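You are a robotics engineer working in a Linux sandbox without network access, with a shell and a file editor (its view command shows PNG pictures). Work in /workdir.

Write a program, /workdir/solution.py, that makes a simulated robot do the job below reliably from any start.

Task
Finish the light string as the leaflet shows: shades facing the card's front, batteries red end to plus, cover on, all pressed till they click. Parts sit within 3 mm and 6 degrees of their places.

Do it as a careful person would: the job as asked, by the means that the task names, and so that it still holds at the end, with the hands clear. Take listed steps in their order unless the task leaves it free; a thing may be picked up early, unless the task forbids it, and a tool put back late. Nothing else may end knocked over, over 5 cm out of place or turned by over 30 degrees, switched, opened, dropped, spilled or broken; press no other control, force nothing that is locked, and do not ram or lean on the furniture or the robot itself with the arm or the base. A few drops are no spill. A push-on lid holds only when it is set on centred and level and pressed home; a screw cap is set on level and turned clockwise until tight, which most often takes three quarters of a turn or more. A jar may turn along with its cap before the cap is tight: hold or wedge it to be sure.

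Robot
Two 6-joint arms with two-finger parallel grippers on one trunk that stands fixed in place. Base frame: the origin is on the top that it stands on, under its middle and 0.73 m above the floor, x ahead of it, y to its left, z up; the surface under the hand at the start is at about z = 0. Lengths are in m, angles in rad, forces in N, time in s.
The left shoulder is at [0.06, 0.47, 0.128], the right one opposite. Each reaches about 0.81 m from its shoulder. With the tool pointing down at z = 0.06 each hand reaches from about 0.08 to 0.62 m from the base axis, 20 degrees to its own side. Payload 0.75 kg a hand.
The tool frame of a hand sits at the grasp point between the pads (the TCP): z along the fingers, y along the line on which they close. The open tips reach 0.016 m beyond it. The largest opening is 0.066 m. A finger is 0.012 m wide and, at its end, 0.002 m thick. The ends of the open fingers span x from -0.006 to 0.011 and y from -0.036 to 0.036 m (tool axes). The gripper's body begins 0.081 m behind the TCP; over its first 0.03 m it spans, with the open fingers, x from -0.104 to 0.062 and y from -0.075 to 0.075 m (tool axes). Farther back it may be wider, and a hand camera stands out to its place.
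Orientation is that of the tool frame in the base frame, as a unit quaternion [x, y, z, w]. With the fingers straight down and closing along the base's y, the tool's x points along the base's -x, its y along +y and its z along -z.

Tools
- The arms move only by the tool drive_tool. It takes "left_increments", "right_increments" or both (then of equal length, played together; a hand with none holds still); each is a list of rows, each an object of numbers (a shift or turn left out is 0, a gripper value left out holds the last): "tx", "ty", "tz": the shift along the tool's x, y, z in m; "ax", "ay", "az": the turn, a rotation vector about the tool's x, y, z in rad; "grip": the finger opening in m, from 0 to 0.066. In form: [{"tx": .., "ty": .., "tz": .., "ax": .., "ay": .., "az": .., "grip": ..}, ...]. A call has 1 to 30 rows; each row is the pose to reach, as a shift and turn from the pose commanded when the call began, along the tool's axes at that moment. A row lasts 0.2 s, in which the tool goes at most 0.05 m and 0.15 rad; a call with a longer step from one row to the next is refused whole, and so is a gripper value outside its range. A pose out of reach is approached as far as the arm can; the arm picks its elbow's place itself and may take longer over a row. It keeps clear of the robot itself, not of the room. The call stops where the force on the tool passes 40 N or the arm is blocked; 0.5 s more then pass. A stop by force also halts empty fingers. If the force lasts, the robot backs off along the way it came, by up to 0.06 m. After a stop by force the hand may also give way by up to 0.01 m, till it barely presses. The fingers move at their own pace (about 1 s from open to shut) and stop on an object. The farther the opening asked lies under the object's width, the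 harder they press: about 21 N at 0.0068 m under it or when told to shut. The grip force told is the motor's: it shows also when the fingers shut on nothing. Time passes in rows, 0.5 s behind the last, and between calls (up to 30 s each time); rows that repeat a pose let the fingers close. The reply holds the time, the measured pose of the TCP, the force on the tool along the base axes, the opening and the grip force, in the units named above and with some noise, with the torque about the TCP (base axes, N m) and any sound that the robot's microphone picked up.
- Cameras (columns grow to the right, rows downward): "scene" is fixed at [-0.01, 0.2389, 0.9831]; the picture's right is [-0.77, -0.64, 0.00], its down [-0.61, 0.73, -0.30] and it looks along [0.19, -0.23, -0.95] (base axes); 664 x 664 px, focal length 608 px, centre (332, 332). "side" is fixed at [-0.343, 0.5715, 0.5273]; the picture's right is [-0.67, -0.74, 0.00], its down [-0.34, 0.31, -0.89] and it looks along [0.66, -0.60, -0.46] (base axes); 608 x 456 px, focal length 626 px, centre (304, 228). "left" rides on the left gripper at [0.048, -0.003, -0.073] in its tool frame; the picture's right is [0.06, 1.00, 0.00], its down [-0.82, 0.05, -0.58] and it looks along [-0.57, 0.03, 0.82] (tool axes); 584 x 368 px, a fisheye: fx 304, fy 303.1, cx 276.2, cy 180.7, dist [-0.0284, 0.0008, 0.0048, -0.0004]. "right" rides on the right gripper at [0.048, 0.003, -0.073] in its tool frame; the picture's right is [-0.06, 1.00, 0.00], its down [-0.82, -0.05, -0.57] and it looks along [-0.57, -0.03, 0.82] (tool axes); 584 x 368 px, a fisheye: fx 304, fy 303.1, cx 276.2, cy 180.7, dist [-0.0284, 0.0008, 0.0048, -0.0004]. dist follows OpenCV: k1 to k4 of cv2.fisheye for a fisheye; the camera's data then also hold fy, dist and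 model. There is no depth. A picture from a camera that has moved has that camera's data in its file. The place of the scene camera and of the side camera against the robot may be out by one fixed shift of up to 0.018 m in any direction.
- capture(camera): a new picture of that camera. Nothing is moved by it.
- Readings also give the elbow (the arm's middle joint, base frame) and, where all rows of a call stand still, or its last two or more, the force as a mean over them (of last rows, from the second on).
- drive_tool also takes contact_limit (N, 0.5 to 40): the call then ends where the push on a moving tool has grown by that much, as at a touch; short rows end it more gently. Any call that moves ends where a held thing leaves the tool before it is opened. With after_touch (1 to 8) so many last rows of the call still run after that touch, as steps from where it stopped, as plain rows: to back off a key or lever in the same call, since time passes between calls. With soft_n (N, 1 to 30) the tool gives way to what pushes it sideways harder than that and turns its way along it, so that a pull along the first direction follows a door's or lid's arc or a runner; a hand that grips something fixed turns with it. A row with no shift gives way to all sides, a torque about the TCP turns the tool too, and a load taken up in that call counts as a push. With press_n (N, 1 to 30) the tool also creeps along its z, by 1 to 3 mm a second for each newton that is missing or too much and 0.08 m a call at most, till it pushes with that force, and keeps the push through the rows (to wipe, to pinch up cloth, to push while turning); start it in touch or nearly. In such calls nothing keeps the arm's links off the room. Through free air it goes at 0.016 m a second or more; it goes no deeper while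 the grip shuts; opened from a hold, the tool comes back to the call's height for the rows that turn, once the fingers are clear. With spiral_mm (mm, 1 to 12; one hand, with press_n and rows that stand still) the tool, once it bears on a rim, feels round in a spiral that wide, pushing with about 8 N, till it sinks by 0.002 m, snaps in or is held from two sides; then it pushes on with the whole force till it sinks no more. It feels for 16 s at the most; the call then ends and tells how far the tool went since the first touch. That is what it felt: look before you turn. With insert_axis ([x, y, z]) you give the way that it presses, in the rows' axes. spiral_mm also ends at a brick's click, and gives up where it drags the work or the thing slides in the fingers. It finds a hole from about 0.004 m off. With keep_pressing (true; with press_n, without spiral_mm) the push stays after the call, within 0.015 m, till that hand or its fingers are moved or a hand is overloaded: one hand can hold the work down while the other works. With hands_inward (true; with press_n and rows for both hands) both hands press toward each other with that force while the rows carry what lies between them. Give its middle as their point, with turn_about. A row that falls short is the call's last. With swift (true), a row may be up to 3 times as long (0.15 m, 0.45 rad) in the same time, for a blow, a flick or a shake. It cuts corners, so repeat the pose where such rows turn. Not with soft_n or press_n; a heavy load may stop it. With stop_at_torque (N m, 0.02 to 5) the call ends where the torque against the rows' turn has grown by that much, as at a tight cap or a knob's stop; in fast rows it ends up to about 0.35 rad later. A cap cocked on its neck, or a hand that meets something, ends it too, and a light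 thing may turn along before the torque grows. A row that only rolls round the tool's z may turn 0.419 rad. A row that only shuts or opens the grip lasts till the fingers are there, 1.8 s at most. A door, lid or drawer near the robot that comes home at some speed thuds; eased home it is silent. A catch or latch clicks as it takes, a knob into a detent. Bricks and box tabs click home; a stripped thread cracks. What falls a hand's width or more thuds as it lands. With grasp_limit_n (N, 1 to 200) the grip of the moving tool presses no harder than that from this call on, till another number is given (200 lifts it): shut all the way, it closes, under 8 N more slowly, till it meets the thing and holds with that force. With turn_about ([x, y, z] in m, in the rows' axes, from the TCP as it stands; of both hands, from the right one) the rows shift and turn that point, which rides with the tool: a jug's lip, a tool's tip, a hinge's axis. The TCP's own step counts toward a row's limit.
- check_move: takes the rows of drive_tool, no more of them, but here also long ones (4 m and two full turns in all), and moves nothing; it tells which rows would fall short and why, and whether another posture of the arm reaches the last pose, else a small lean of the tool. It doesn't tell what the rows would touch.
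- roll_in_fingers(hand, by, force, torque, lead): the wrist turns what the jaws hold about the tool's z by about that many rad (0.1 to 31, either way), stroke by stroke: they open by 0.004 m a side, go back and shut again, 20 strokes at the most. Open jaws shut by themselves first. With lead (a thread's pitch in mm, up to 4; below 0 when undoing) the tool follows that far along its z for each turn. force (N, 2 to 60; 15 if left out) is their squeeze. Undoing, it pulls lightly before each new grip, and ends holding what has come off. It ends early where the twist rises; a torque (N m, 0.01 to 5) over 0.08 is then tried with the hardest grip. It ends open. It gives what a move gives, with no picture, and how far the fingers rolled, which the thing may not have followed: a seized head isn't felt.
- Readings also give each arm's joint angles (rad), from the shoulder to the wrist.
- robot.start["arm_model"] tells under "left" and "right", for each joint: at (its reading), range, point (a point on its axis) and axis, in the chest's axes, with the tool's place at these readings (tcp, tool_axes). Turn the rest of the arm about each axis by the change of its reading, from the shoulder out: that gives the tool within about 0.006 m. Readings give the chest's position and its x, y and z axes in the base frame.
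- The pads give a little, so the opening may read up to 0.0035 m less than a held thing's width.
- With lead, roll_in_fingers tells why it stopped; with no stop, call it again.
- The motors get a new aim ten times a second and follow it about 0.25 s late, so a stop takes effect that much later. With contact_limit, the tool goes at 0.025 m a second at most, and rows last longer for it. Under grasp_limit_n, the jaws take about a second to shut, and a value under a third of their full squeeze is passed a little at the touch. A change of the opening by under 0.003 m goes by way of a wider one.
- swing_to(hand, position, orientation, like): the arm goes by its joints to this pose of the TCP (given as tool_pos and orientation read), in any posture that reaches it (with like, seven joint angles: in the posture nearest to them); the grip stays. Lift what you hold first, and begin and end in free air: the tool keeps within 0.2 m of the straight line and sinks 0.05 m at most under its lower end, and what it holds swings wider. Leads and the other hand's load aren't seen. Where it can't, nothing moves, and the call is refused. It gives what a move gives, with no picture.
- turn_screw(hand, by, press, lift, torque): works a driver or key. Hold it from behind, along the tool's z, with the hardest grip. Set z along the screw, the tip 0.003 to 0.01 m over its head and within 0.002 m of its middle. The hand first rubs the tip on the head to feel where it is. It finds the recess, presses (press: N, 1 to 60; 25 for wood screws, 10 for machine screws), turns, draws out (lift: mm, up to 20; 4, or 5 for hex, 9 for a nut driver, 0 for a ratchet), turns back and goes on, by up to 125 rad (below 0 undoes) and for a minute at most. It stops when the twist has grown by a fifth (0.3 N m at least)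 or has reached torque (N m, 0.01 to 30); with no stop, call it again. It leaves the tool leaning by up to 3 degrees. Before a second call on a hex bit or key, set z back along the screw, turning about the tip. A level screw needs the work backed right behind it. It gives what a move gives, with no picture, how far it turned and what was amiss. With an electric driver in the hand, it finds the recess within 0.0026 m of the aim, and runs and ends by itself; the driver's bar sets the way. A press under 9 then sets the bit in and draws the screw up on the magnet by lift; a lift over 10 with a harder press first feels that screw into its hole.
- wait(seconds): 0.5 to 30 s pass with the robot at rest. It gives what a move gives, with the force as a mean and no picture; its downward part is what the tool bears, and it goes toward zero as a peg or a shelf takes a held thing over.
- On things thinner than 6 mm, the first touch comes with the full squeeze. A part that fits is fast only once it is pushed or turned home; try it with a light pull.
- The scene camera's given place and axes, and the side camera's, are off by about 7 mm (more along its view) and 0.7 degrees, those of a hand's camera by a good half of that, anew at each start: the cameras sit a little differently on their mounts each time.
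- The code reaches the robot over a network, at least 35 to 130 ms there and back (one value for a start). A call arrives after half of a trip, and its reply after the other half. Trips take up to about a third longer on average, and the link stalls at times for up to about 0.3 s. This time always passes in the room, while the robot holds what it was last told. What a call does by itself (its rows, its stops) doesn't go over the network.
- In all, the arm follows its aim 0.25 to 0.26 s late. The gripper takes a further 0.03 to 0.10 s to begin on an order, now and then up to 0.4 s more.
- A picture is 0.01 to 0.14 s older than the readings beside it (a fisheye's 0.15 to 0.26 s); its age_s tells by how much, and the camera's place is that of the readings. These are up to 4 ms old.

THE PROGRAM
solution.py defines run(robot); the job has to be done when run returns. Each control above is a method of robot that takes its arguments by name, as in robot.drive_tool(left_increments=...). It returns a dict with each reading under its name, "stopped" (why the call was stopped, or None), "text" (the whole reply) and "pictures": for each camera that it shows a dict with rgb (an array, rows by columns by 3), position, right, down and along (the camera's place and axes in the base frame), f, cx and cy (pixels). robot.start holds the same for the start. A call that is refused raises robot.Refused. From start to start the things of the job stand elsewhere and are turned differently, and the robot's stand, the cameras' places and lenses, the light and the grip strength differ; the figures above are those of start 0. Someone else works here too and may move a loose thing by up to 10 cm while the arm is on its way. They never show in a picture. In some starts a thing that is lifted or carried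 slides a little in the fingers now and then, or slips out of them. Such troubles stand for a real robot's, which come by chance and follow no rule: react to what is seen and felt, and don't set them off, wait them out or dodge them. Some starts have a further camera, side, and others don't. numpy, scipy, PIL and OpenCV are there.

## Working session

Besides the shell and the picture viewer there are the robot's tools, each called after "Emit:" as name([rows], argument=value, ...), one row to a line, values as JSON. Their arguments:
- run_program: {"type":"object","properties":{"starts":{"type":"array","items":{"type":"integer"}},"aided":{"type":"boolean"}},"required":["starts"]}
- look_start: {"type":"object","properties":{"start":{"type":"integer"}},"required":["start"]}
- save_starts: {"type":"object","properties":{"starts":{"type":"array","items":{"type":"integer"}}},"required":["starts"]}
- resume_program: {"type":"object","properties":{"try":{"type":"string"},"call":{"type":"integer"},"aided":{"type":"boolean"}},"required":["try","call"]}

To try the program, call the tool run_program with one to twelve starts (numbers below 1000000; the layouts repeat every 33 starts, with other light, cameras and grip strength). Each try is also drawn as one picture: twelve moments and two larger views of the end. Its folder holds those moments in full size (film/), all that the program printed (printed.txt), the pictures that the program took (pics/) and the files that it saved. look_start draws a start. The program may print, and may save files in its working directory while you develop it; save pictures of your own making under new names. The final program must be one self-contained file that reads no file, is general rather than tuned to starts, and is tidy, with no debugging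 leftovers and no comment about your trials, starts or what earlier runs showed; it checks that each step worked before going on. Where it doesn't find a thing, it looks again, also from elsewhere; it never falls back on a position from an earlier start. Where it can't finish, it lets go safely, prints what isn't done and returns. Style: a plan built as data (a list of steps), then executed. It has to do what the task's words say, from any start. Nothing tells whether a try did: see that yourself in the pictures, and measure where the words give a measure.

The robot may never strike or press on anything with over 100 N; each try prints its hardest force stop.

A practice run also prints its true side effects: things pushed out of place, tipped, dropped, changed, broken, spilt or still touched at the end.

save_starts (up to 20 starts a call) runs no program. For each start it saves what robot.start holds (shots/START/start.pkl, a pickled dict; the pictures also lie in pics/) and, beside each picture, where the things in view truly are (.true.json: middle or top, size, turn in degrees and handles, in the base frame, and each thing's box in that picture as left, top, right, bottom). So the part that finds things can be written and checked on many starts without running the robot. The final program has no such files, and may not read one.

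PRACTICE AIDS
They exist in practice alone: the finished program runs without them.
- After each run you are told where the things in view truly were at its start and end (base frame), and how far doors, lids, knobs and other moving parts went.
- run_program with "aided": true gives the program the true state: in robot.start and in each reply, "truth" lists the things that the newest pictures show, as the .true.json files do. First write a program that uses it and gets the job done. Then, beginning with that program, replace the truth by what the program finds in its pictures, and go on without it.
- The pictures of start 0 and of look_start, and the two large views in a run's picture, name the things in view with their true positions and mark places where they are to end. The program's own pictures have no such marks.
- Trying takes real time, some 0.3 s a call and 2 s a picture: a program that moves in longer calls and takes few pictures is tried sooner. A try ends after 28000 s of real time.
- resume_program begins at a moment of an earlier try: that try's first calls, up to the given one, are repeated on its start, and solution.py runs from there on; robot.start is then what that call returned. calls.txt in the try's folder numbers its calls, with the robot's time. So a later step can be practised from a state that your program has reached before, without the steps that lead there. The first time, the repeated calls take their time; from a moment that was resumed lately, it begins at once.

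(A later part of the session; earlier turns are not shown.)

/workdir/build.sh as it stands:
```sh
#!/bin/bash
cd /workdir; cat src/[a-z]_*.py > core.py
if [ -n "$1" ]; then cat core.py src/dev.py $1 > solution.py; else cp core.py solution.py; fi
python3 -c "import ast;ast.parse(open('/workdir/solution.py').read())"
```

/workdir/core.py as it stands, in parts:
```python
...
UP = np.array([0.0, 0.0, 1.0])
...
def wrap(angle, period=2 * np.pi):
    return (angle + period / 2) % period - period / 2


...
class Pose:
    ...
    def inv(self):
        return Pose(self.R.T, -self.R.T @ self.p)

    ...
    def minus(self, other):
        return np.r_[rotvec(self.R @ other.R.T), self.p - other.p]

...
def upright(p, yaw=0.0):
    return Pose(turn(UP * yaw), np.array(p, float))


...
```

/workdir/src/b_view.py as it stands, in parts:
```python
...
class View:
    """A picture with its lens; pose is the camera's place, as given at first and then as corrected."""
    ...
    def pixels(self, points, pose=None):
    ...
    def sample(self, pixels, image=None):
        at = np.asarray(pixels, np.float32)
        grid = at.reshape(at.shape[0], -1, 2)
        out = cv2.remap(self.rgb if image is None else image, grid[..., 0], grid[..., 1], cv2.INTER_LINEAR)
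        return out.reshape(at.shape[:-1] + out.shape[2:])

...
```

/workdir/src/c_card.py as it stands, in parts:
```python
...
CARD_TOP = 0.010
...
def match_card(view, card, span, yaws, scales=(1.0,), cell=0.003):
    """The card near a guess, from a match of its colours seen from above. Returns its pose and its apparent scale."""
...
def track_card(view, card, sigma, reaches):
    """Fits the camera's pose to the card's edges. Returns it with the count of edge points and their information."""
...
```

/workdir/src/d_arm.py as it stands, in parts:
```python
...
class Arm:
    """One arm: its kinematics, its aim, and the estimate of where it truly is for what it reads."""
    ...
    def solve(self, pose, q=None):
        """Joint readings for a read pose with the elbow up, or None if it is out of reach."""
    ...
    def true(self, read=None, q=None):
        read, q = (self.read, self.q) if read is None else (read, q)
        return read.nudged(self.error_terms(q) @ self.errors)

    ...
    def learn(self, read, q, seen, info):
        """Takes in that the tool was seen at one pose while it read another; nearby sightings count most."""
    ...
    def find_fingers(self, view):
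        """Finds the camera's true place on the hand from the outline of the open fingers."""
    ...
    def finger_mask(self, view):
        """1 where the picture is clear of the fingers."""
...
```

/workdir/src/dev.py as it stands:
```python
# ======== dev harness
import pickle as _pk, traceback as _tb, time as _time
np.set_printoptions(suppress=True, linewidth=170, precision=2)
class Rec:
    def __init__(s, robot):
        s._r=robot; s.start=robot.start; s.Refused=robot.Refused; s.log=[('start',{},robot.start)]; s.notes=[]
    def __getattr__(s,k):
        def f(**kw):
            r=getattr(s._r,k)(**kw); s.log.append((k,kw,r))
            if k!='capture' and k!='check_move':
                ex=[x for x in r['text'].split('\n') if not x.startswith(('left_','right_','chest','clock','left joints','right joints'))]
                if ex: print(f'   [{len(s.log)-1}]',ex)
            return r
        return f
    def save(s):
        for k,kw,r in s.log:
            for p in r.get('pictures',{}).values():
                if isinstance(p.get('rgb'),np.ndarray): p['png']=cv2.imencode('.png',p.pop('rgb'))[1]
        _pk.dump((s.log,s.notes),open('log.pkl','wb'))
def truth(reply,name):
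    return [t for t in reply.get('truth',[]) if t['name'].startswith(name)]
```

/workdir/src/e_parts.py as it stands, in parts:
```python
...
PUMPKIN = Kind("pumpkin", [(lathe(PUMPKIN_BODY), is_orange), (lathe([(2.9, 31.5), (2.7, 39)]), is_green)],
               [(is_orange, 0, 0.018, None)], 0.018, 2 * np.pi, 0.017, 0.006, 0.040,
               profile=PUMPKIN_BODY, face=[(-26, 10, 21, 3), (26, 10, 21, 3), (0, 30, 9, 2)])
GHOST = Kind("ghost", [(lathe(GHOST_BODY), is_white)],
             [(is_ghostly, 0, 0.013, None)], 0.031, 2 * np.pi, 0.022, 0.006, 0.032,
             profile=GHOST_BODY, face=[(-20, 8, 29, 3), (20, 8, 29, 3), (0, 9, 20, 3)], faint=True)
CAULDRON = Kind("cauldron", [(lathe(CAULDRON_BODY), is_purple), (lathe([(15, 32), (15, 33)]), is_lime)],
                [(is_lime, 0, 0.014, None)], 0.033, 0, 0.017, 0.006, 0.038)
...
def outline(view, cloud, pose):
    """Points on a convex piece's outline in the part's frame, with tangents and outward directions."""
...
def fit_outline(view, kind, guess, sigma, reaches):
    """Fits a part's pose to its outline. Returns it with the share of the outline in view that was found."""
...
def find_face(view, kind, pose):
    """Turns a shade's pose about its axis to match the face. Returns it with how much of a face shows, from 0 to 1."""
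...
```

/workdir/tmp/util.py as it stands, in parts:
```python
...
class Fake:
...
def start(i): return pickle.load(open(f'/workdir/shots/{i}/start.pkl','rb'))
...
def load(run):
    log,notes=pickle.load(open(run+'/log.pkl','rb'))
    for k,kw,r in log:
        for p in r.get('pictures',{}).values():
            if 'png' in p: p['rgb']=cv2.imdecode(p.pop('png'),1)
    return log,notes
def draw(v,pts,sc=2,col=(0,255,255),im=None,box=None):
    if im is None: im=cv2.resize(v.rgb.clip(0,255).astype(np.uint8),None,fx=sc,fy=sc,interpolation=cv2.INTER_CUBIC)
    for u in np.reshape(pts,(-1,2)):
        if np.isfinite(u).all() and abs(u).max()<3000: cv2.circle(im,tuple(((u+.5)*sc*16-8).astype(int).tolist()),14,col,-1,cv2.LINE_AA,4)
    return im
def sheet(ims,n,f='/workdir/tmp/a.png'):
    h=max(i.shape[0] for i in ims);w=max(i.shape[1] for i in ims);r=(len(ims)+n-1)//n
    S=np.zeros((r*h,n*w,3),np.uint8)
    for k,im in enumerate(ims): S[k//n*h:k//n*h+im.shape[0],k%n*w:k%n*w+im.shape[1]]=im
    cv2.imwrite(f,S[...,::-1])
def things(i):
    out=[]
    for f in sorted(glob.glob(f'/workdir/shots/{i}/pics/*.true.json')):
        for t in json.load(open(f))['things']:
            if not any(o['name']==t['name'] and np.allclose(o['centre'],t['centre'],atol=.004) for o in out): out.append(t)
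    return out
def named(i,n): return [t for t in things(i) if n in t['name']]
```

View /workdir/start0/pics/000_scene.png

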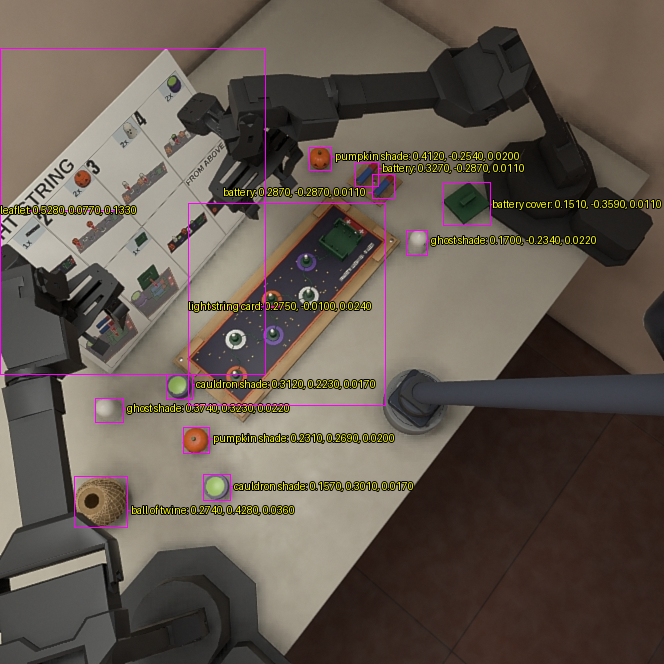

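View /workdir/start0/pics/000_side.png

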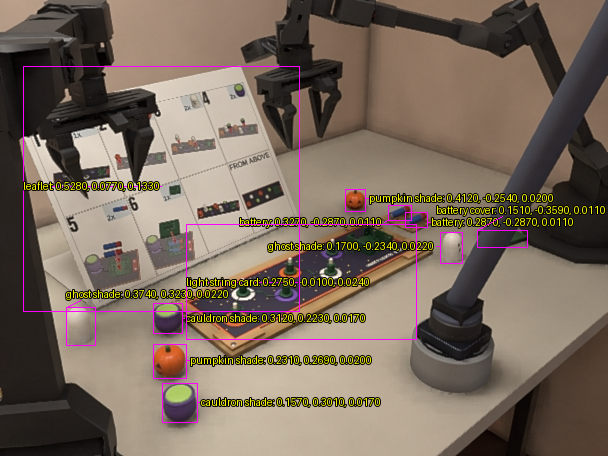

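```bash
cd /workdir && cat > tmp/q.py <<'EOF'
exec(open('/workdir/tmp/util.py').read())
for t in things(0): print({k:(np.round(v,4).tolist() if isinstance(v,(list,float)) and k not in('handles',) else v) for k,v in t.items()})
log=pickle.load(open('runs/006_start0/log.pkl','rb'))
print(type(log),len(log))
l=log[0] if isinstance(log,list) else log
print(l.keys() if isinstance(l,dict) else type(l))
caps=[l for l in log if l['kind']=='cap']
print(len(caps), caps[12].keys(), caps[12]['reply'].keys())
print(caps[12]['reply']['pictures'][caps[12]['c']].keys())
print(caps[12]['reply'].get('truth'))
EOF
python3 tmp/q.py; cat exp/e3.py | head -120
```

```text
{'name': 'pumpkin shade', 'centre': [0.231, 0.269, 0.02], 'size': [0.04, 0.04, 0.039], 'yaw': 175.0, 'tilt': 0, 'foot_top_z': [0.0, 0.039], 'box': [289, -111, 342, -66]}
{'name': 'ghost shade', 'centre': [0.17, -0.234, 0.022], 'size': [0.036, 0.036, 0.044], 'yaw': -85.0, 'tilt': 0, 'foot_top_z': [0.0, 0.044]}
{'name': 'cauldron shade', 'centre': [0.157, 0.301, 0.017], 'size': [0.038, 0.038, 0.033], 'yaw': -120.0, 'tilt': 0, 'foot_top_z': [0.0, 0.033], 'box': [329, -151, 386, -123]}
{'name': 'pumpkin shade', 'centre': [0.412, -0.254, 0.02], 'size': [0.04, 0.04, 0.039], 'yaw': -137.0, 'tilt': 0, 'foot_top_z': [0.0, 0.039], 'box': [-49, 93, -23, 127]}
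{'name': 'ghost shade', 'centre': [0.374, 0.323, 0.022], 'size': [0.036, 0.036, 0.044], 'yaw': 52.0, 'tilt': 0, 'foot_top_z': [0.0, 0.044], 'box': [337, 41, 381, 85]}
{'name': 'cauldron shade', 'centre': [0.312, 0.223, 0.017], 'size': [0.038, 0.038, 0.033], 'yaw': -76.0, 'tilt': 0, 'foot_top_z': [0.0, 0.033], 'box': [229, -33, 277, 9]}
{'name': 'battery', 'centre': [0.287, -0.287, 0.011], 'size': [0.05, 0.014, 0.014], 'yaw': -90.0, 'tilt': 11, 'foot_top_z': [0.003, 0.019]}
{'name': 'battery', 'centre': [0.327, -0.287, 0.011], 'size': [0.05, 0.014, 0.014], 'yaw': -90.0, 'tilt': 11, 'foot_top_z': [0.003, 0.019]}
{'name': 'battery cover', 'centre': [0.151, -0.359, 0.011], 'size': [0.063, 0.059, 0.021], 'yaw': -103.0, 'tilt': 0, 'foot_top_z': [0.0, 0.021]}
{'name': 'light string card', 'centre': [0.275, -0.01, 0.024], 'size': [0.38, 0.12, 0.029], 'yaw': -90.0, 'tilt': 0, 'foot_top_z': [0.009, 0.038], 'box': [-50, -117, 227, 84]}
{'name': 'leaflet', 'centre': [0.528, 0.077, 0.133], 'size': [0.42, 0.193, 0.265], 'yaw': -86.0, 'tilt': 0, 'foot_top_z': [0.0, 0.265], 'box': [-10, 99, 328, 432]}
{'name': 'ball of twine', 'centre': [0.274, 0.428, 0.036], 'size': [0.074, 0.074, 0.072], 'yaw': -111.0, 'tilt': 0, 'foot_top_z': [0.0, 0.072], 'box': [424, -67, 538, 47]}
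<class 'list'> 78
dict_keys(['kind', 'h', 'dp', 'dr', 'kw', 'reply', 'pics'])
33 dict_keys(['kind', 'c', 'tag', 'reply']) dict_keys(['stopped', 'text', 'taken', 'pictures'])
dict_keys(['position', 'right', 'down', 'along', 'f', 'cx', 'cy', 'fy', 'dist', 'model', 'age_s', 'rgb'])
None
def main(robot):
    card=upright([.275,.04,CARD_TOP])
    l=setup(robot,'left',card);a=setup(robot,'right',card)
    for i,(p,y) in enumerate((([.27,-.06,.12],0),([.275,-.12,.1],1.57))):
        a.go(hanging(p,y));sight(a,card,i==0)
    def pick(c,yaw,z,own,w):
        c=np.array(c);g=hanging(c+[0,0,z],yaw);g=g.shifted(-g.R[:,0]*PAD_X)
        a.go(g.shifted(UP*.06),grip=.066,tolerance=.002);sight(a,card)
        a.go(g.shifted(UP*.02),grip=w,tolerance=.001);sight(a,card)
        a.go(g,tolerance=.0007,pace=.015);sight(a,card)
        a.grip(0);show(a,g,'shut');sight(a,card)
        inhand=a.true().inv()@upright(c,own)
        a.go(g.shifted(UP*.06));sight(a,card);return inhand
    def over(t,z):
        a.go(t.shifted(UP*.05));sight(a,card)
        a.go(t.shifted(UP*(z+.002)),tolerance=.0007);sight(a,card);a.go(t.shifted(UP*z),tolerance=.0005)
    for x,s in((.327,1),(.287,-1)):
        inhand=pick([x,-.237,.011],np.pi/2,.013,0,.03)
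        t=card@upright([.015*s,-.1385,.009])@inhand.inv();over(t,.021)
        descend(a,t,.021,-.02,.003,20);sight(a,card);a.grip(.022);a.go(t.shifted(UP*.05));sight(a,card);tell(a,'battery')
    inhand=pick([.177,-.312,0],np.pi/2,.028,0,.03)
    t=card@upright([0,-.1385,.010])@inhand.inv();over(t,.014)
    descend(a,t,.014,-.03,.003,25);sight(a,card);a.grip(.03);a.go(t.shifted(UP*.05),grip=.066);sight(a,card);tell(a,'battery')
    for p,y in(([.27,-.1,.09],0),([.29,-.06,.09],.5),([.275,-.08,.09],1.57)):
        a.go(hanging(p,y));sight(a,card)
```

```bash
cd /workdir && ./build.sh && cat > tmp/cal.py <<'EOF'
exec(open('/workdir/tmp/util.py').read())
log=pickle.load(open('runs/006_start0/log.pkl','rb'))
caps=[l for l in log if l['kind']=='cap']
st=start(0)
card=upright([.275,-.01,CARD_TOP])
arms={n:Arm(Fake(st),n) for n in('left','right')}
for n,a in arms.items(): print(n,a.find_fingers(View(st['pictures'][n])),a.lens.minus(a.nominal)*1000)
views=[]
for i,l in enumerate(caps):
    c=l['c']
    if c not in arms: views.append(None);continue
    a=arms[c];v=View(l['reply']['pictures'][c]);v.clear=a.finger_mask(v)
    v.read=v.given@a.nominal.inv();v.q=a.solve(v.read);v.arm=a
    v.pose=a.true(v.read,v.q)@a.lens
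    if len(a.sightings)<2:
        c2,s=match_card(v,card,.06,np.radians(np.arange(-9,10,3)),(.85,1,1.15))
        v.pose=card@c2.inv()@v.pose
        v.pose=Pose(v.pose.R,card.p+(v.pose.p-card.p)/s)
    pose,cnt,info=track_card(v,card,[.02]*3+[.008]*3,(10,5,3,2))
    if cnt>25:
        seen=pose@a.lens.inv()
        A=np.eye(6);A[3:,:3]=np.cross(np.eye(3),pose.p-seen.p).T
        a.learn(v.read,v.q,seen,A.T@info@A/.09)
    print(i,c,l['tag'],cnt,pose.minus(v.pose)*1000)
    v.cnt=cnt
    views.append(v)
for v in views:
    if v is not None: v.pose=v.arm.true(v.read,v.q)@v.arm.lens
pickle.dump([(v.rgb.astype(np.uint8),v.f,v.c,v.dist,v.pose,v.clear,v.cnt) if v is not None else None for v in views],open('tmp/v6.pkl','wb'))
EOF
python3 tmp/cal.py
```

```text
left True [ 7.24  4.43  2.81  2.34 -0.38 -3.4 ]
right True [-13.92  -0.19  -1.41  -1.76   2.74   3.94]
0 left fing 336 [-27.31  -9.56 -48.37   8.14  19.73   0.99]
1 left fing 334 [ 0.11  0.45 -0.24 -0.03  0.01  0.01]
2 left fing 319 [-0.44 -0.69  0.24 -0.43 -0.02 -0.11]
3 left fing 328 [ 0.07 -0.57 -0.26  0.13  0.04 -0.09]
4 left fing 325 [ 0.12  0.23 -0.22  0.   -0.11  0.04]
5 left fing 323 [ 0.17  0.11  0.03 -0.12  0.13 -0.09]
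6 right fing 262 [-15.77  -5.58 -40.37  -3.02  14.49  -2.51]
7 right fing 176 [-2.24 -1.85 -1.87 -0.18  0.76 -0.95]
8 right fing 145 [ 4.03  0.96  1.99  0.18 -1.21 -0.08]
9 right fing 83 [-5.76 -2.61 -5.69 -0.3   2.51 -0.99]
10 right fing 55 [-0.92 -3.22 -0.03  0.02  0.44 -1.66]
11 right fing 17 [-3.19 -2.16 -1.32 -0.53  0.62 -0.35]
12 right orbit 62 [ 2.62 -0.04 -0.58  1.06 -0.69  2.91]
13 right orbit 219 [ -8.87  -0.65 -11.87  -3.14   2.17  -1.71]
14 right orbit 166 [ 5.96 -6.84  5.84  0.86 -0.46 -0.44]
15 right orbit 58 [ 0.6   4.86 15.15 -1.25 -1.93  0.37]
16 right orbit 74 [-4.   13.24  7.18 -1.14 -0.31  2.84]
17 right orbit 106 [15.4  -4.1  12.69 -0.63 -3.73 -1.48]
18 right orbit 15 [-1.39  0.28 -8.93 -0.33 -0.    0.05]
19 right orbit 0 [0. 0. 0. 0. 0. 0.]
20 right orbit 23 [ -1.34  -0.97 -10.98   1.25  -0.    -0.15]
21 right orbit 67 [  8.09  -0.09 -19.44   1.04   0.19   3.26]
22 left orbit 73 [ 4.22 -2.21  5.82  0.5  -0.66 -0.83]
23 left orbit 170 [-3.14 -4.32  7.89 -1.9   0.74 -1.56]
24 left orbit 353 [-1.01  1.37  2.23  0.8  -0.44 -0.75]
25 left orbit 55 [ 0.72  0.55  0.17 -0.18  0.06 -0.36]
26 left orbit 157 [-1.08 -1.02 -4.48  0.71 -0.62  2.18]
27 left orbit 96 [-0.81  4.44 -3.98 -0.89  0.59 -2.07]
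28 left orbit 96 [-1.65 -3.83 -1.71 -0.4   0.07 -0.27]
29 left orbit 139 [-0.6   1.35 -3.22  0.04 -0.36  0.01]
30 left orbit 129 [-0.12 -0.61  9.65  0.19 -0.68 -0.56]
31 left orbit 164 [-0.63 -4.24  8.27 -0.57 -0.16 -0.41]
32 left orbit 404 [ 3.24  1.96 -1.22 -1.5  -0.42 -0.39]
```

```bash
cd /workdir && rm -f tmp/a.png; cat > tmp/cal2.py <<'EOF'
exec(open('/workdir/tmp/util.py').read())
V=pickle.load(open('tmp/v6.pkl','rb'))
def mk(t):
    v=View.__new__(View);v.rgb=t[0].astype(np.float32);v.f,v.c,v.dist,v.pose,v.clear,v.cnt=t[1:];return v
T=things(0)
kinds={'pumpkin shade':PUMPKIN,'ghost shade':GHOST,'cauldron shade':CAULDRON}
ims=[];faces=[]
for i in range(12,33):
    v=mk(V[i])
    want='ghost' if i<18 else 'pumpkin' if i<26 else 'cauldron'
    c=[t for t in T if want in t['name']]
    t=min(c,key=lambda t:np.linalg.norm(v.pixels(np.array(t['centre']))-[292,184]))
    k=kinds[t['name']]
    g=upright(np.array(t['centre'])*[1,1,0],np.radians(t['yaw']+90))
    p,sh=fit_outline(v,k,g,[.005]*3+[.01,.01,.01],(16,8,4,2,2))
    s=''
    if k.face:
        f,shown=find_face(v,k,p);s=f'yaw err {np.degrees(wrap(f.yaw-g.yaw)):.1f} shown {shown:.2f}'
    print(i,want,'share %.2f'%sh,(p.p-g.p)*1000,'dist %.3f'%np.linalg.norm(v.pose.p-p.p),s)
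    pts=np.vstack([p@outline(v,cl,p)[0] for cl,_ in k.pieces])
    im=draw(v,v.pixels(pts),2);u=(v.pixels(p.p+UP*.02)*2).astype(int)
    im=np.pad(im,((150,150),(150,150),(0,0)))[u[1]+20:u[1]+280,u[0]+20:u[0]+280]
    ims.append(im)
sheet(ims,6)
EOF
python3 tmp/cal2.py
```

```text
12 ghost share 0.79 [ 0.16  0.3  -6.54] dist 0.164 yaw err 0.6 shown 0.72
13 ghost share 0.64 [0.6  0.53 0.34] dist 0.153 yaw err 1.5 shown 0.57
14 ghost share 0.71 [0.84 1.1  0.58] dist 0.156 yaw err -0.6 shown 0.03
15 ghost share 0.63 [ 0.56  0.48 -0.85] dist 0.156 yaw err -0.6 shown 0.91
16 ghost share 0.77 [ 0.16  0.26 -2.4 ] dist 0.157 yaw err 1.6 shown 0.44
17 ghost share 0.78 [-0.25 -1.31 -2.25] dist 0.159 yaw err 163.8 shown 0.00
18 pumpkin share 0.86 [ 0.36  2.56 -4.81] dist 0.160 yaw err -1.2 shown 0.47
19 pumpkin share 0.71 [-0.16  2.54 -2.06] dist 0.150 yaw err -0.2 shown 0.91
20 pumpkin share 0.75 [-1.03  1.18 -1.7 ] dist 0.151 yaw err -1.0 shown 0.60
21 pumpkin share 0.76 [-0.4   0.99 -1.51] dist 0.154 yaw err -2.5 shown 0.06
22 pumpkin share 0.77 [-1.56  0.44  0.04] dist 0.168 yaw err -78.0 shown -0.00
23 pumpkin share 0.75 [-0.93  0.78  1.35] dist 0.162 yaw err -2.1 shown 0.37
24 pumpkin share 0.72 [-0.65  1.44  1.28] dist 0.163 yaw err -0.7 shown 0.94
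25 pumpkin share 0.83 [0.35 1.15 0.97] dist 0.164 yaw err 0.8 shown 0.61
26 cauldron share 0.90 [-0.84  0.66 -7.75] dist 0.167 
27 cauldron share 0.61 [ 3.19  3.94 -9.39] dist 0.167 
28 cauldron share 0.53 [-0.39  5.56 -9.24] dist 0.172 
29 cauldron share 0.68 [-2.16  2.08 -5.9 ] dist 0.165 
30 cauldron share 0.88 [ 0.17  0.23 -5.15] dist 0.160 
31 cauldron share 0.80 [-1.28 -0.76 -5.03] dist 0.161 
32 cauldron share 0.86 [-0.45 -0.02 -4.43] dist 0.162 
```

View /workdir/tmp/a.png

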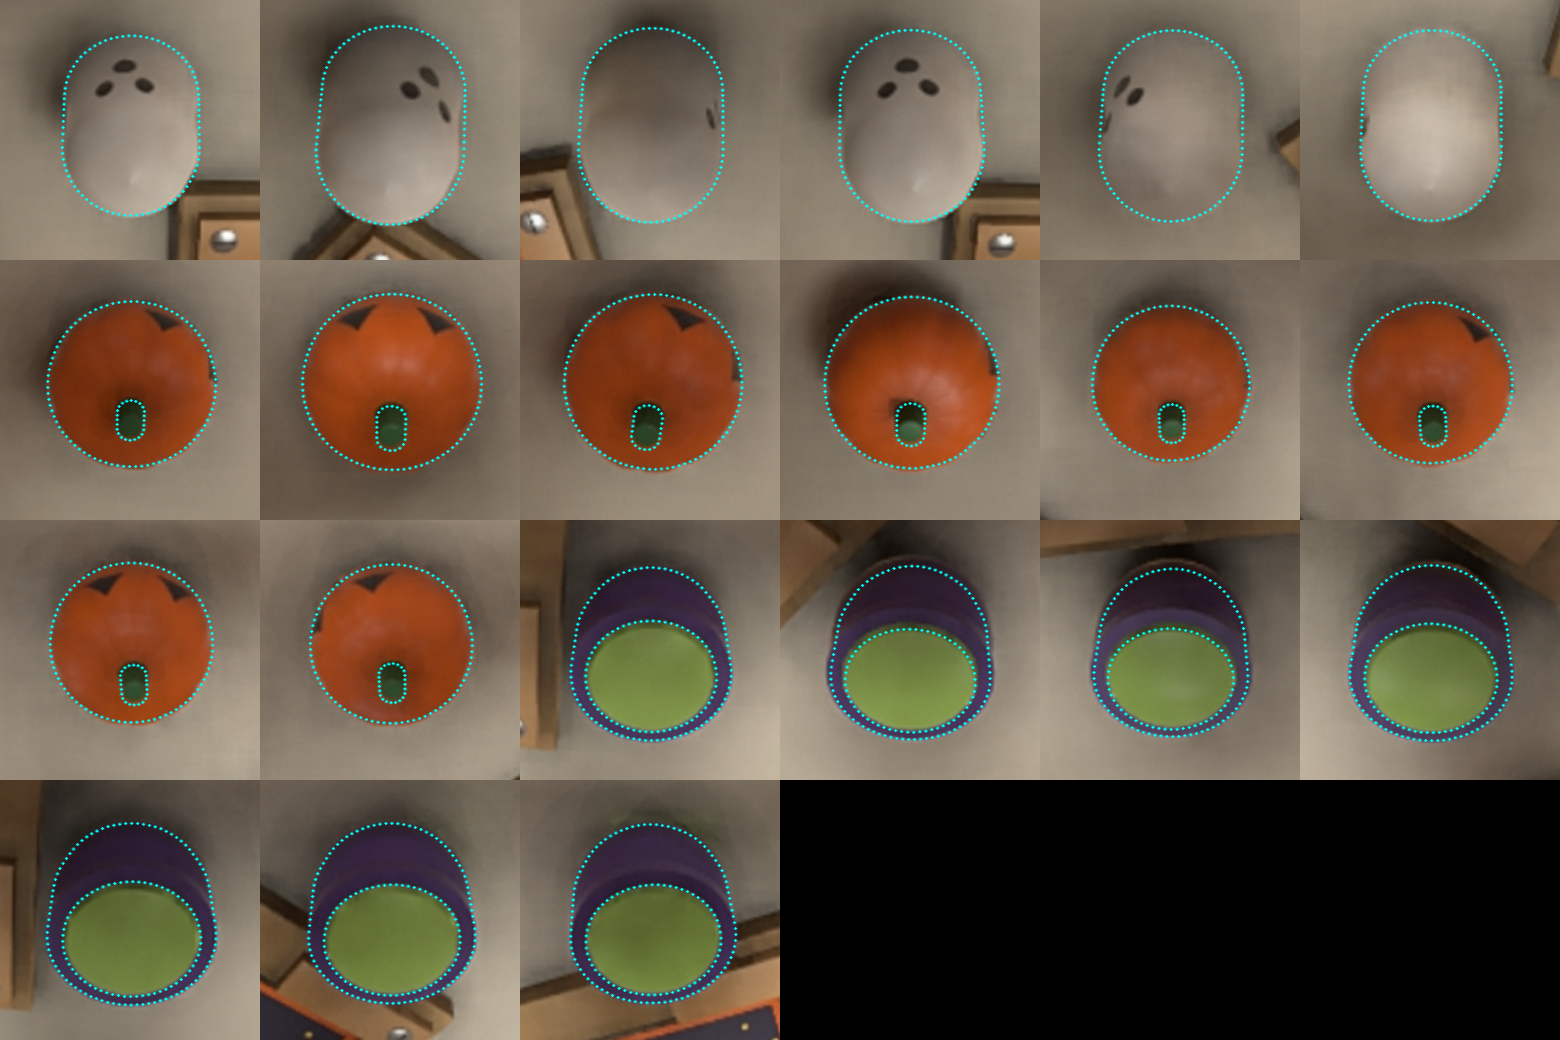

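```bash
cd /workdir && cat > tmp/q.py <<'EOF'
exec(open('/workdir/tmp/util.py').read())
for i in range(33):
    c=np.array(named(i,'card')[0]['centre']);L=named(i,'leaflet')
    if not L: print(i,'no leaflet');continue
    L=L[0];m=np.array(L['centre']);f=upright(m*[1,1,0],np.radians(L['yaw']+90))
    ends=f@np.array([[-L['size'][1]/2,.21,0],[-L['size'][1]/2,-.21,0]])-c
    s=''
    for t in things(i):
        if ('shade' in t['name'] or 'batt' in t['name']) and t['centre'][0]-c[0]>.06:
            x=f.inv()@np.array(t['centre']);r=np.array(t['centre'])-c
            s+=f" {t['name'][:3]}({r[0]:.2f},{r[1]:.2f}|front {-x[0]-L['size'][1]/2:.3f} side {abs(x[1])-.21:.2f})"
    print(i,c[:2],ends[:,:2].round(2).tolist(),s)
EOF
python3 tmp/q.py
```

```text
0 [ 0.28 -0.01] [[0.14, 0.29], [0.17, -0.13]]  pum(0.14,-0.24|front 0.042 side 0.11) gho(0.10,0.33|front 0.040 side 0.05)
1 [0.28 0.04] [[0.2, 0.09], [0.14, -0.33]]  cau(0.14,0.19|front 0.069 side 0.09)
2 [ 0.28 -0.01] [[0.23, 0.22], [0.24, -0.2]]  pum(0.11,-0.29|front 0.131 side 0.09) gho(0.07,0.29|front 0.159 side 0.08) cau(0.13,0.28|front 0.097 side 0.06)
3 [ 0.28 -0.01] [[0.16, 0.25], [0.13, -0.17]] 
4 [0.28 0.04] [[0.15, 0.28], [0.16, -0.14]]  pum(0.13,-0.29|front 0.036 side 0.15)
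5 [ 0.28 -0.01] [[0.15, 0.35], [0.12, -0.07]]  pum(0.17,-0.28|front -0.069 side 0.20)
6 [ 0.23 -0.01] [[0.13, 0.28], [0.15, -0.14]]  pum(0.16,-0.38|front 0.002 side 0.24)
7 [ 0.28 -0.06] [[0.22, 0.13], [0.12, -0.28]]  pum(0.16,-0.37|front -0.062 side 0.08) gho(0.11,0.37|front 0.166 side 0.21)
8 [ 0.28 -0.01] [[0.13, 0.17], [0.08, -0.24]] 
9 [0.23 0.04] [[0.21, 0.24], [0.25, -0.18]]  pum(0.09,-0.38|front 0.185 side 0.19)
10 [ 0.28 -0.01] [[0.14, 0.14], [0.07, -0.27]]  cau(0.14,0.20|front 0.011 side 0.06)
11 [ 0.28 -0.01] [[0.08, 0.23], [0.19, -0.18]]  pum(0.19,-0.23|front 0.012 side 0.05) gho(0.11,0.33|front -0.054 side 0.09)Traceback (most recent call last):
  File "/workdir/tmp/q.py", line 3, in <module>
    c=np.array(named(i,'card')[0]['centre']);L=named(i,'leaflet')
               ~~~~~~~~~~~~~~~^^^
IndexError: list index out of range
```

```bash
cd /workdir && sed -i "s/    c=np.array(named(i,'card')\[0\]\['centre'\]);L=named(i,'leaflet')/    if not named(i,'card'): print(i,'no card',[t['name'] for t in things(i)]);continue\n    c=np.array(named(i,'card')[0]['centre']);L=named(i,'leaflet')/; s/range(33)/range(12,33)/" tmp/q.py && python3 tmp/q.py
```

```text
12 no card ['pumpkin shade', 'ghost shade', 'cauldron shade', 'pumpkin shade', 'ghost shade', 'cauldron shade', 'battery', 'battery', 'battery cover', 'ball of twine', 'leaflet']
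13 [ 0.28 -0.06] [[0.16, 0.07], [0.16, -0.35]]  cau(0.12,0.24|front 0.041 side 0.17)
14 [ 0.28 -0.01] [[0.15, 0.11], [0.19, -0.31]]  pum(0.10,-0.39|front 0.102 side 0.07) gho(0.09,0.26|front 0.040 side 0.16)
15 [0.23 0.04] [[0.11, 0.28], [0.12, -0.14]]  pum(0.11,-0.33|front 0.022 side 0.19)
16 [0.28 0.04] [[0.22, 0.19], [0.25, -0.23]]  pum(0.14,-0.37|front 0.112 side 0.13)
17 [ 0.28 -0.06] [[0.25, 0.29], [0.2, -0.13]]  gho(0.10,0.34|front 0.150 side 0.03)
18 [0.23 0.04] [[0.1, 0.25], [0.21, -0.16]]  pum(0.13,-0.36|front 0.121 side 0.18)
19 [0.23 0.04] [[0.15, 0.2], [0.18, -0.22]]  pum(0.12,-0.40|front 0.075 side 0.17) cau(0.11,0.24|front 0.037 side 0.04)
20 [0.23 0.04] [[0.13, 0.31], [0.17, -0.11]]  pum(0.10,-0.39|front 0.098 side 0.27)
21 [ 0.28 -0.01] [[0.19, 0.34], [0.08, -0.07]]  pum(0.13,-0.43|front -0.134 side 0.34)
22 [0.28 0.04] [[0.21, 0.15], [0.17, -0.27]]  gho(0.13,0.31|front 0.101 side 0.15) cau(0.11,0.24|front 0.110 side 0.08)
23 [0.28 0.04] [[0.18, 0.2], [0.16, -0.21]]  pum(0.13,-0.32|front 0.014 side 0.10)
24 [ 0.28 -0.01] [[0.15, 0.05], [0.24, -0.36]]  gho(0.07,0.26|front 0.034 side 0.22)
25 [0.28 0.04] [[0.16, 0.24], [0.15, -0.18]]  pum(0.14,-0.33|front -0.005 side 0.15) gho(0.07,0.37|front 0.096 side 0.12)
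26 [ 0.28 -0.01] [[0.26, 0.36], [0.17, -0.05]]  pum(0.11,-0.23|front 0.020 side 0.19) gho(0.12,0.27|front 0.117 side -0.12)
27 [0.28 0.04] [[0.25, 0.16], [0.15, -0.25]]  cau(0.11,0.24|front 0.154 side 0.04)
28 [ 0.28 -0.01] [[0.09, 0.04], [0.22, -0.36]]  cau(0.09,0.25|front -0.073 side 0.20)
29 [ 0.28 -0.01] [[0.2, 0.31], [0.13, -0.1]] 
30 [ 0.28 -0.01] [[0.16, 0.19], [0.17, -0.23]]  pum(0.15,-0.28|front 0.020 side 0.06) gho(0.10,0.24|front 0.061 side 0.05)
31 no card ['pumpkin shade', 'ghost shade', 'cauldron shade', 'pumpkin shade', 'ghost shade', 'cauldron shade', 'battery', 'battery', 'battery cover', 'ball of twine', 'leaflet']
32 [ 0.28 -0.01] [[0.26, 0.27], [0.2, -0.15]]  pum(0.07,-0.34|front 0.112 side 0.21) cau(0.13,0.27|front 0.123 side -0.01)
```

```bash
cd /workdir && rm -f tmp/a.png; cat > tmp/q.py <<'EOF'
exec(open('/workdir/tmp/util.py').read())
ims=[]
for i in (1,2,5,7,10,11,12,13,17,21,26,31):
    im=start(i)['pictures']['scene']['rgb'];ims.append(cv2.resize(im,(400,400),interpolation=cv2.INTER_AREA))
sheet(ims,4)
EOF
python3 tmp/q.py
```

```text
(no output)
```

View /workdir/tmp/a.png

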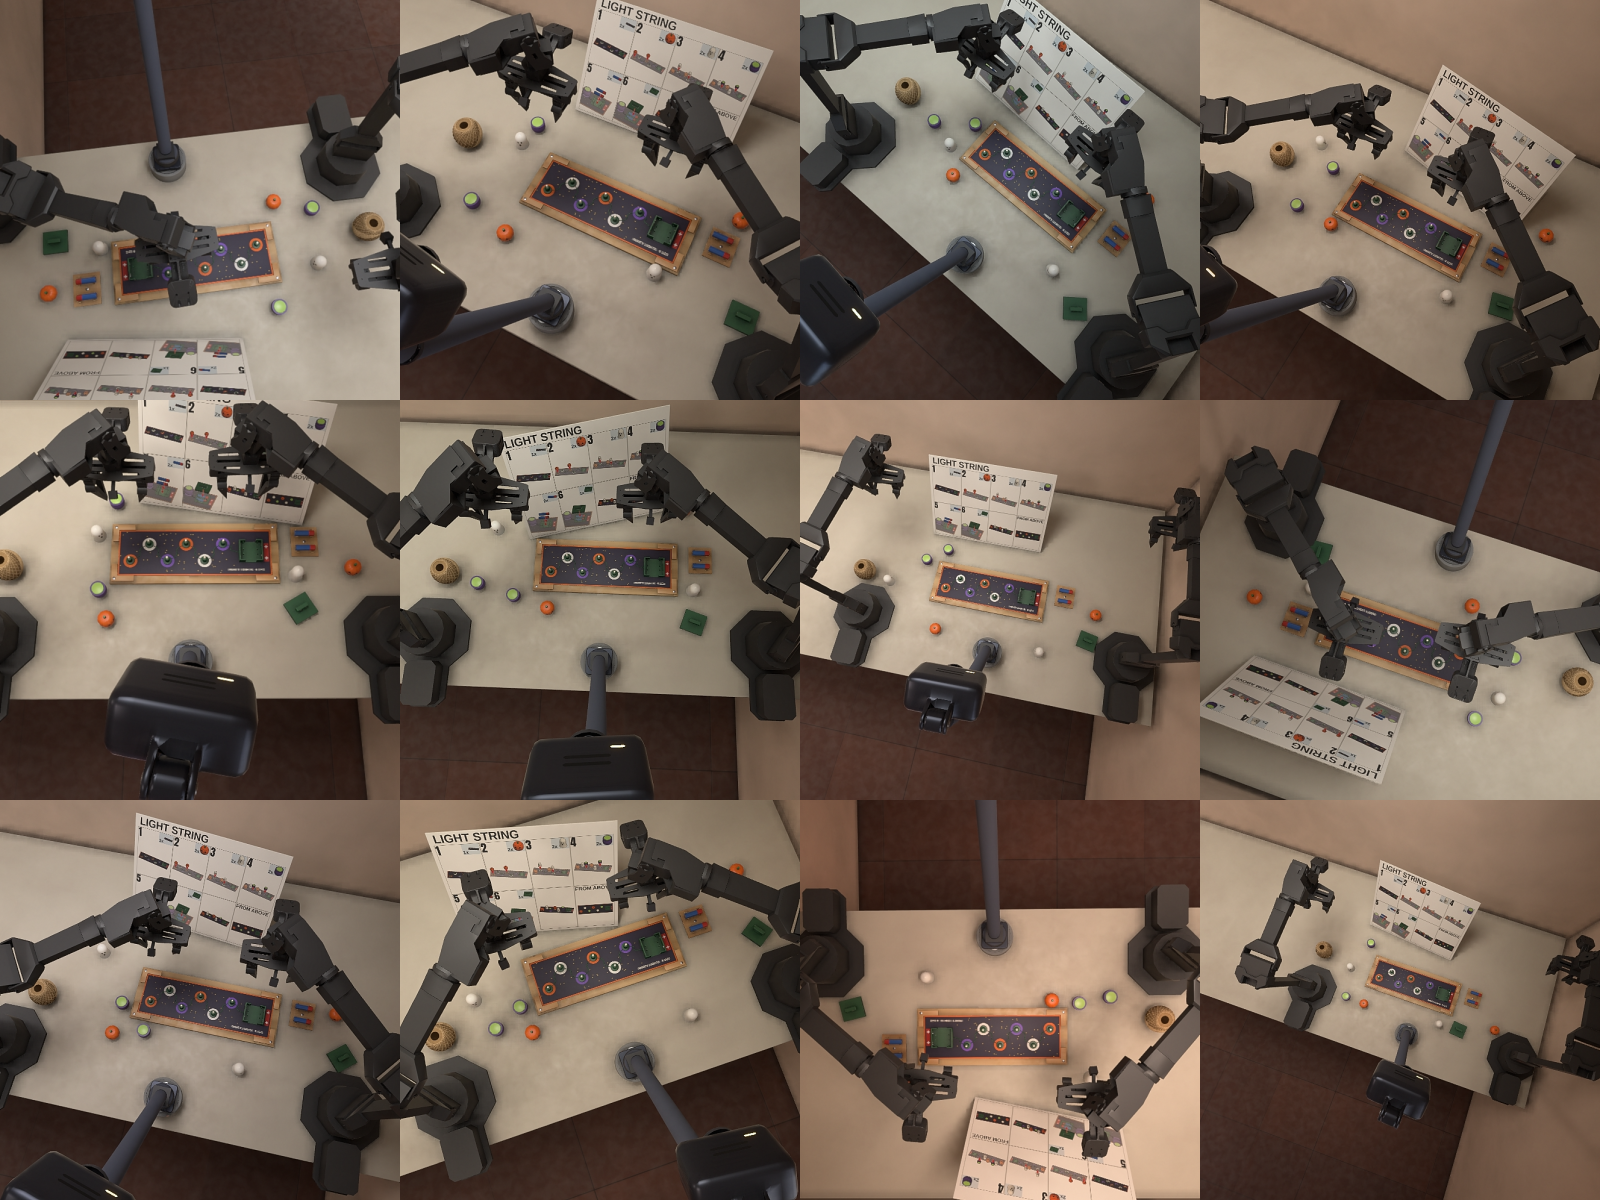

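```bash
cd /workdir && rm -f tmp/a.png; cat > tmp/q.py <<'EOF'
exec(open('/workdir/tmp/util.py').read())
ims=[]
for i in range(33):
    s=start(i)
    if abs(s['right_tool_pos'][1])>.35 or abs(s['left_tool_pos'][1])>.4 or i<2: print(i,s['left_tool_pos'],s['right_tool_pos'],s['left_orientation'],s['right_orientation'],s['right_joint angles'],named(i,'leaflet')[0]['size'])
for i in (0,2,12,13,31,26,7,11):
    v=View(start(i)['pictures']['scene']);L=named(i,'leaflet')[0]
    f=upright(np.array(L['centre'])*[1,1,0],np.radians(L['yaw']+90))
    a,b=np.meshgrid(np.arange(.24,-.24,-.001),np.arange(.33,-.03,-.001))
    P=f@np.stack([-.0965+b*np.sin(.47),a,b*np.cos(.47)],-1)
    ims.append(v.sample(v.pixels(P)).astype(np.uint8))
sheet(ims,3)
EOF
python3 tmp/q.py
```

```text
0 [0.3744, 0.2552, 0.2148] [0.3457, -0.0598, 0.2127] [0.002, 1.0, 0.006, -0.009] [-0.005, 1.0, -0.01, -0.007] [0.962, 0.567, 0.0, 0.791, 0.002, 1.808, 0.953] [0.42, 0.193, 0.265]
1 [0.3886, 0.364, 0.2794] [0.2878, 0.0081, 0.2112] [0.0, 1.0, 0.003, -0.01] [-0.005, 1.0, -0.009, -0.004] [1.126, 0.808, 0.0, 0.354, 0.002, 1.998, 1.115] [0.42, 0.193, 0.265]
3 [0.3446, 0.0775, 0.2466] [0.3961, -0.4714, 0.2405] [0.003, 1.0, 0.009, -0.007] [0.0, 1.0, 0.0, -0.009] [-0.005, -0.066, 0.0, 1.607, 0.0, 1.618, -0.005] [0.42, 0.193, 0.265]
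12 [0.402, 0.4003, 0.2568] [0.3956, -0.4685, 0.2502] [0.0, 1.0, 0.003, -0.008] [-0.001, 1.0, -0.001, -0.01] [0.005, -0.065, 0.0, 1.573, -0.002, 1.653, 0.003] [0.42, 0.193, 0.265]
14 [0.3204, 0.1481, 0.2146] [0.3945, -0.4716, 0.2078] [0.003, 1.0, 0.008, -0.007] [0.0, 1.0, 0.001, -0.01] [-0.005, -0.066, 0.0, 1.717, 0.002, 1.511, -0.005] [0.42, 0.193, 0.265]
15 [0.3429, 0.3304, 0.3102] [0.3948, -0.4701, 0.2023] [0.0, 1.0, 0.003, -0.009] [0.001, 1.0, -0.001, -0.01] [0.0, -0.065, 0.0, 1.733, -0.002, 1.494, 0.002] [0.42, 0.193, 0.265]
18 [0.3273, 0.3136, 0.237] [0.3953, -0.4688, 0.2291] [0.002, 1.0, 0.005, -0.008] [-0.004, 1.0, -0.001, -0.01] [0.005, -0.066, 0.0, 1.646, -0.002, 1.583, -0.003] [0.42, 0.193, 0.265]
22 [0.4221, 0.4077, 0.2562] [0.3509, -0.0262, 0.212] [0.0, 1.0, 0.002, -0.01] [-0.004, 1.0, -0.009, -0.006] [0.99, 0.843, 0.0, 0.283, 0.002, 2.035, 0.983] [0.42, 0.193, 0.265]
31 [0.3266, 0.4655, 0.2633] [0.3947, -0.4704, 0.2023] [0.001, 1.0, 0.001, -0.01] [0.0, 1.0, -0.001, -0.009] [0.0, -0.065, 0.0, 1.733, -0.002, 1.494, 0.0] [0.42, 0.193, 0.265]
```

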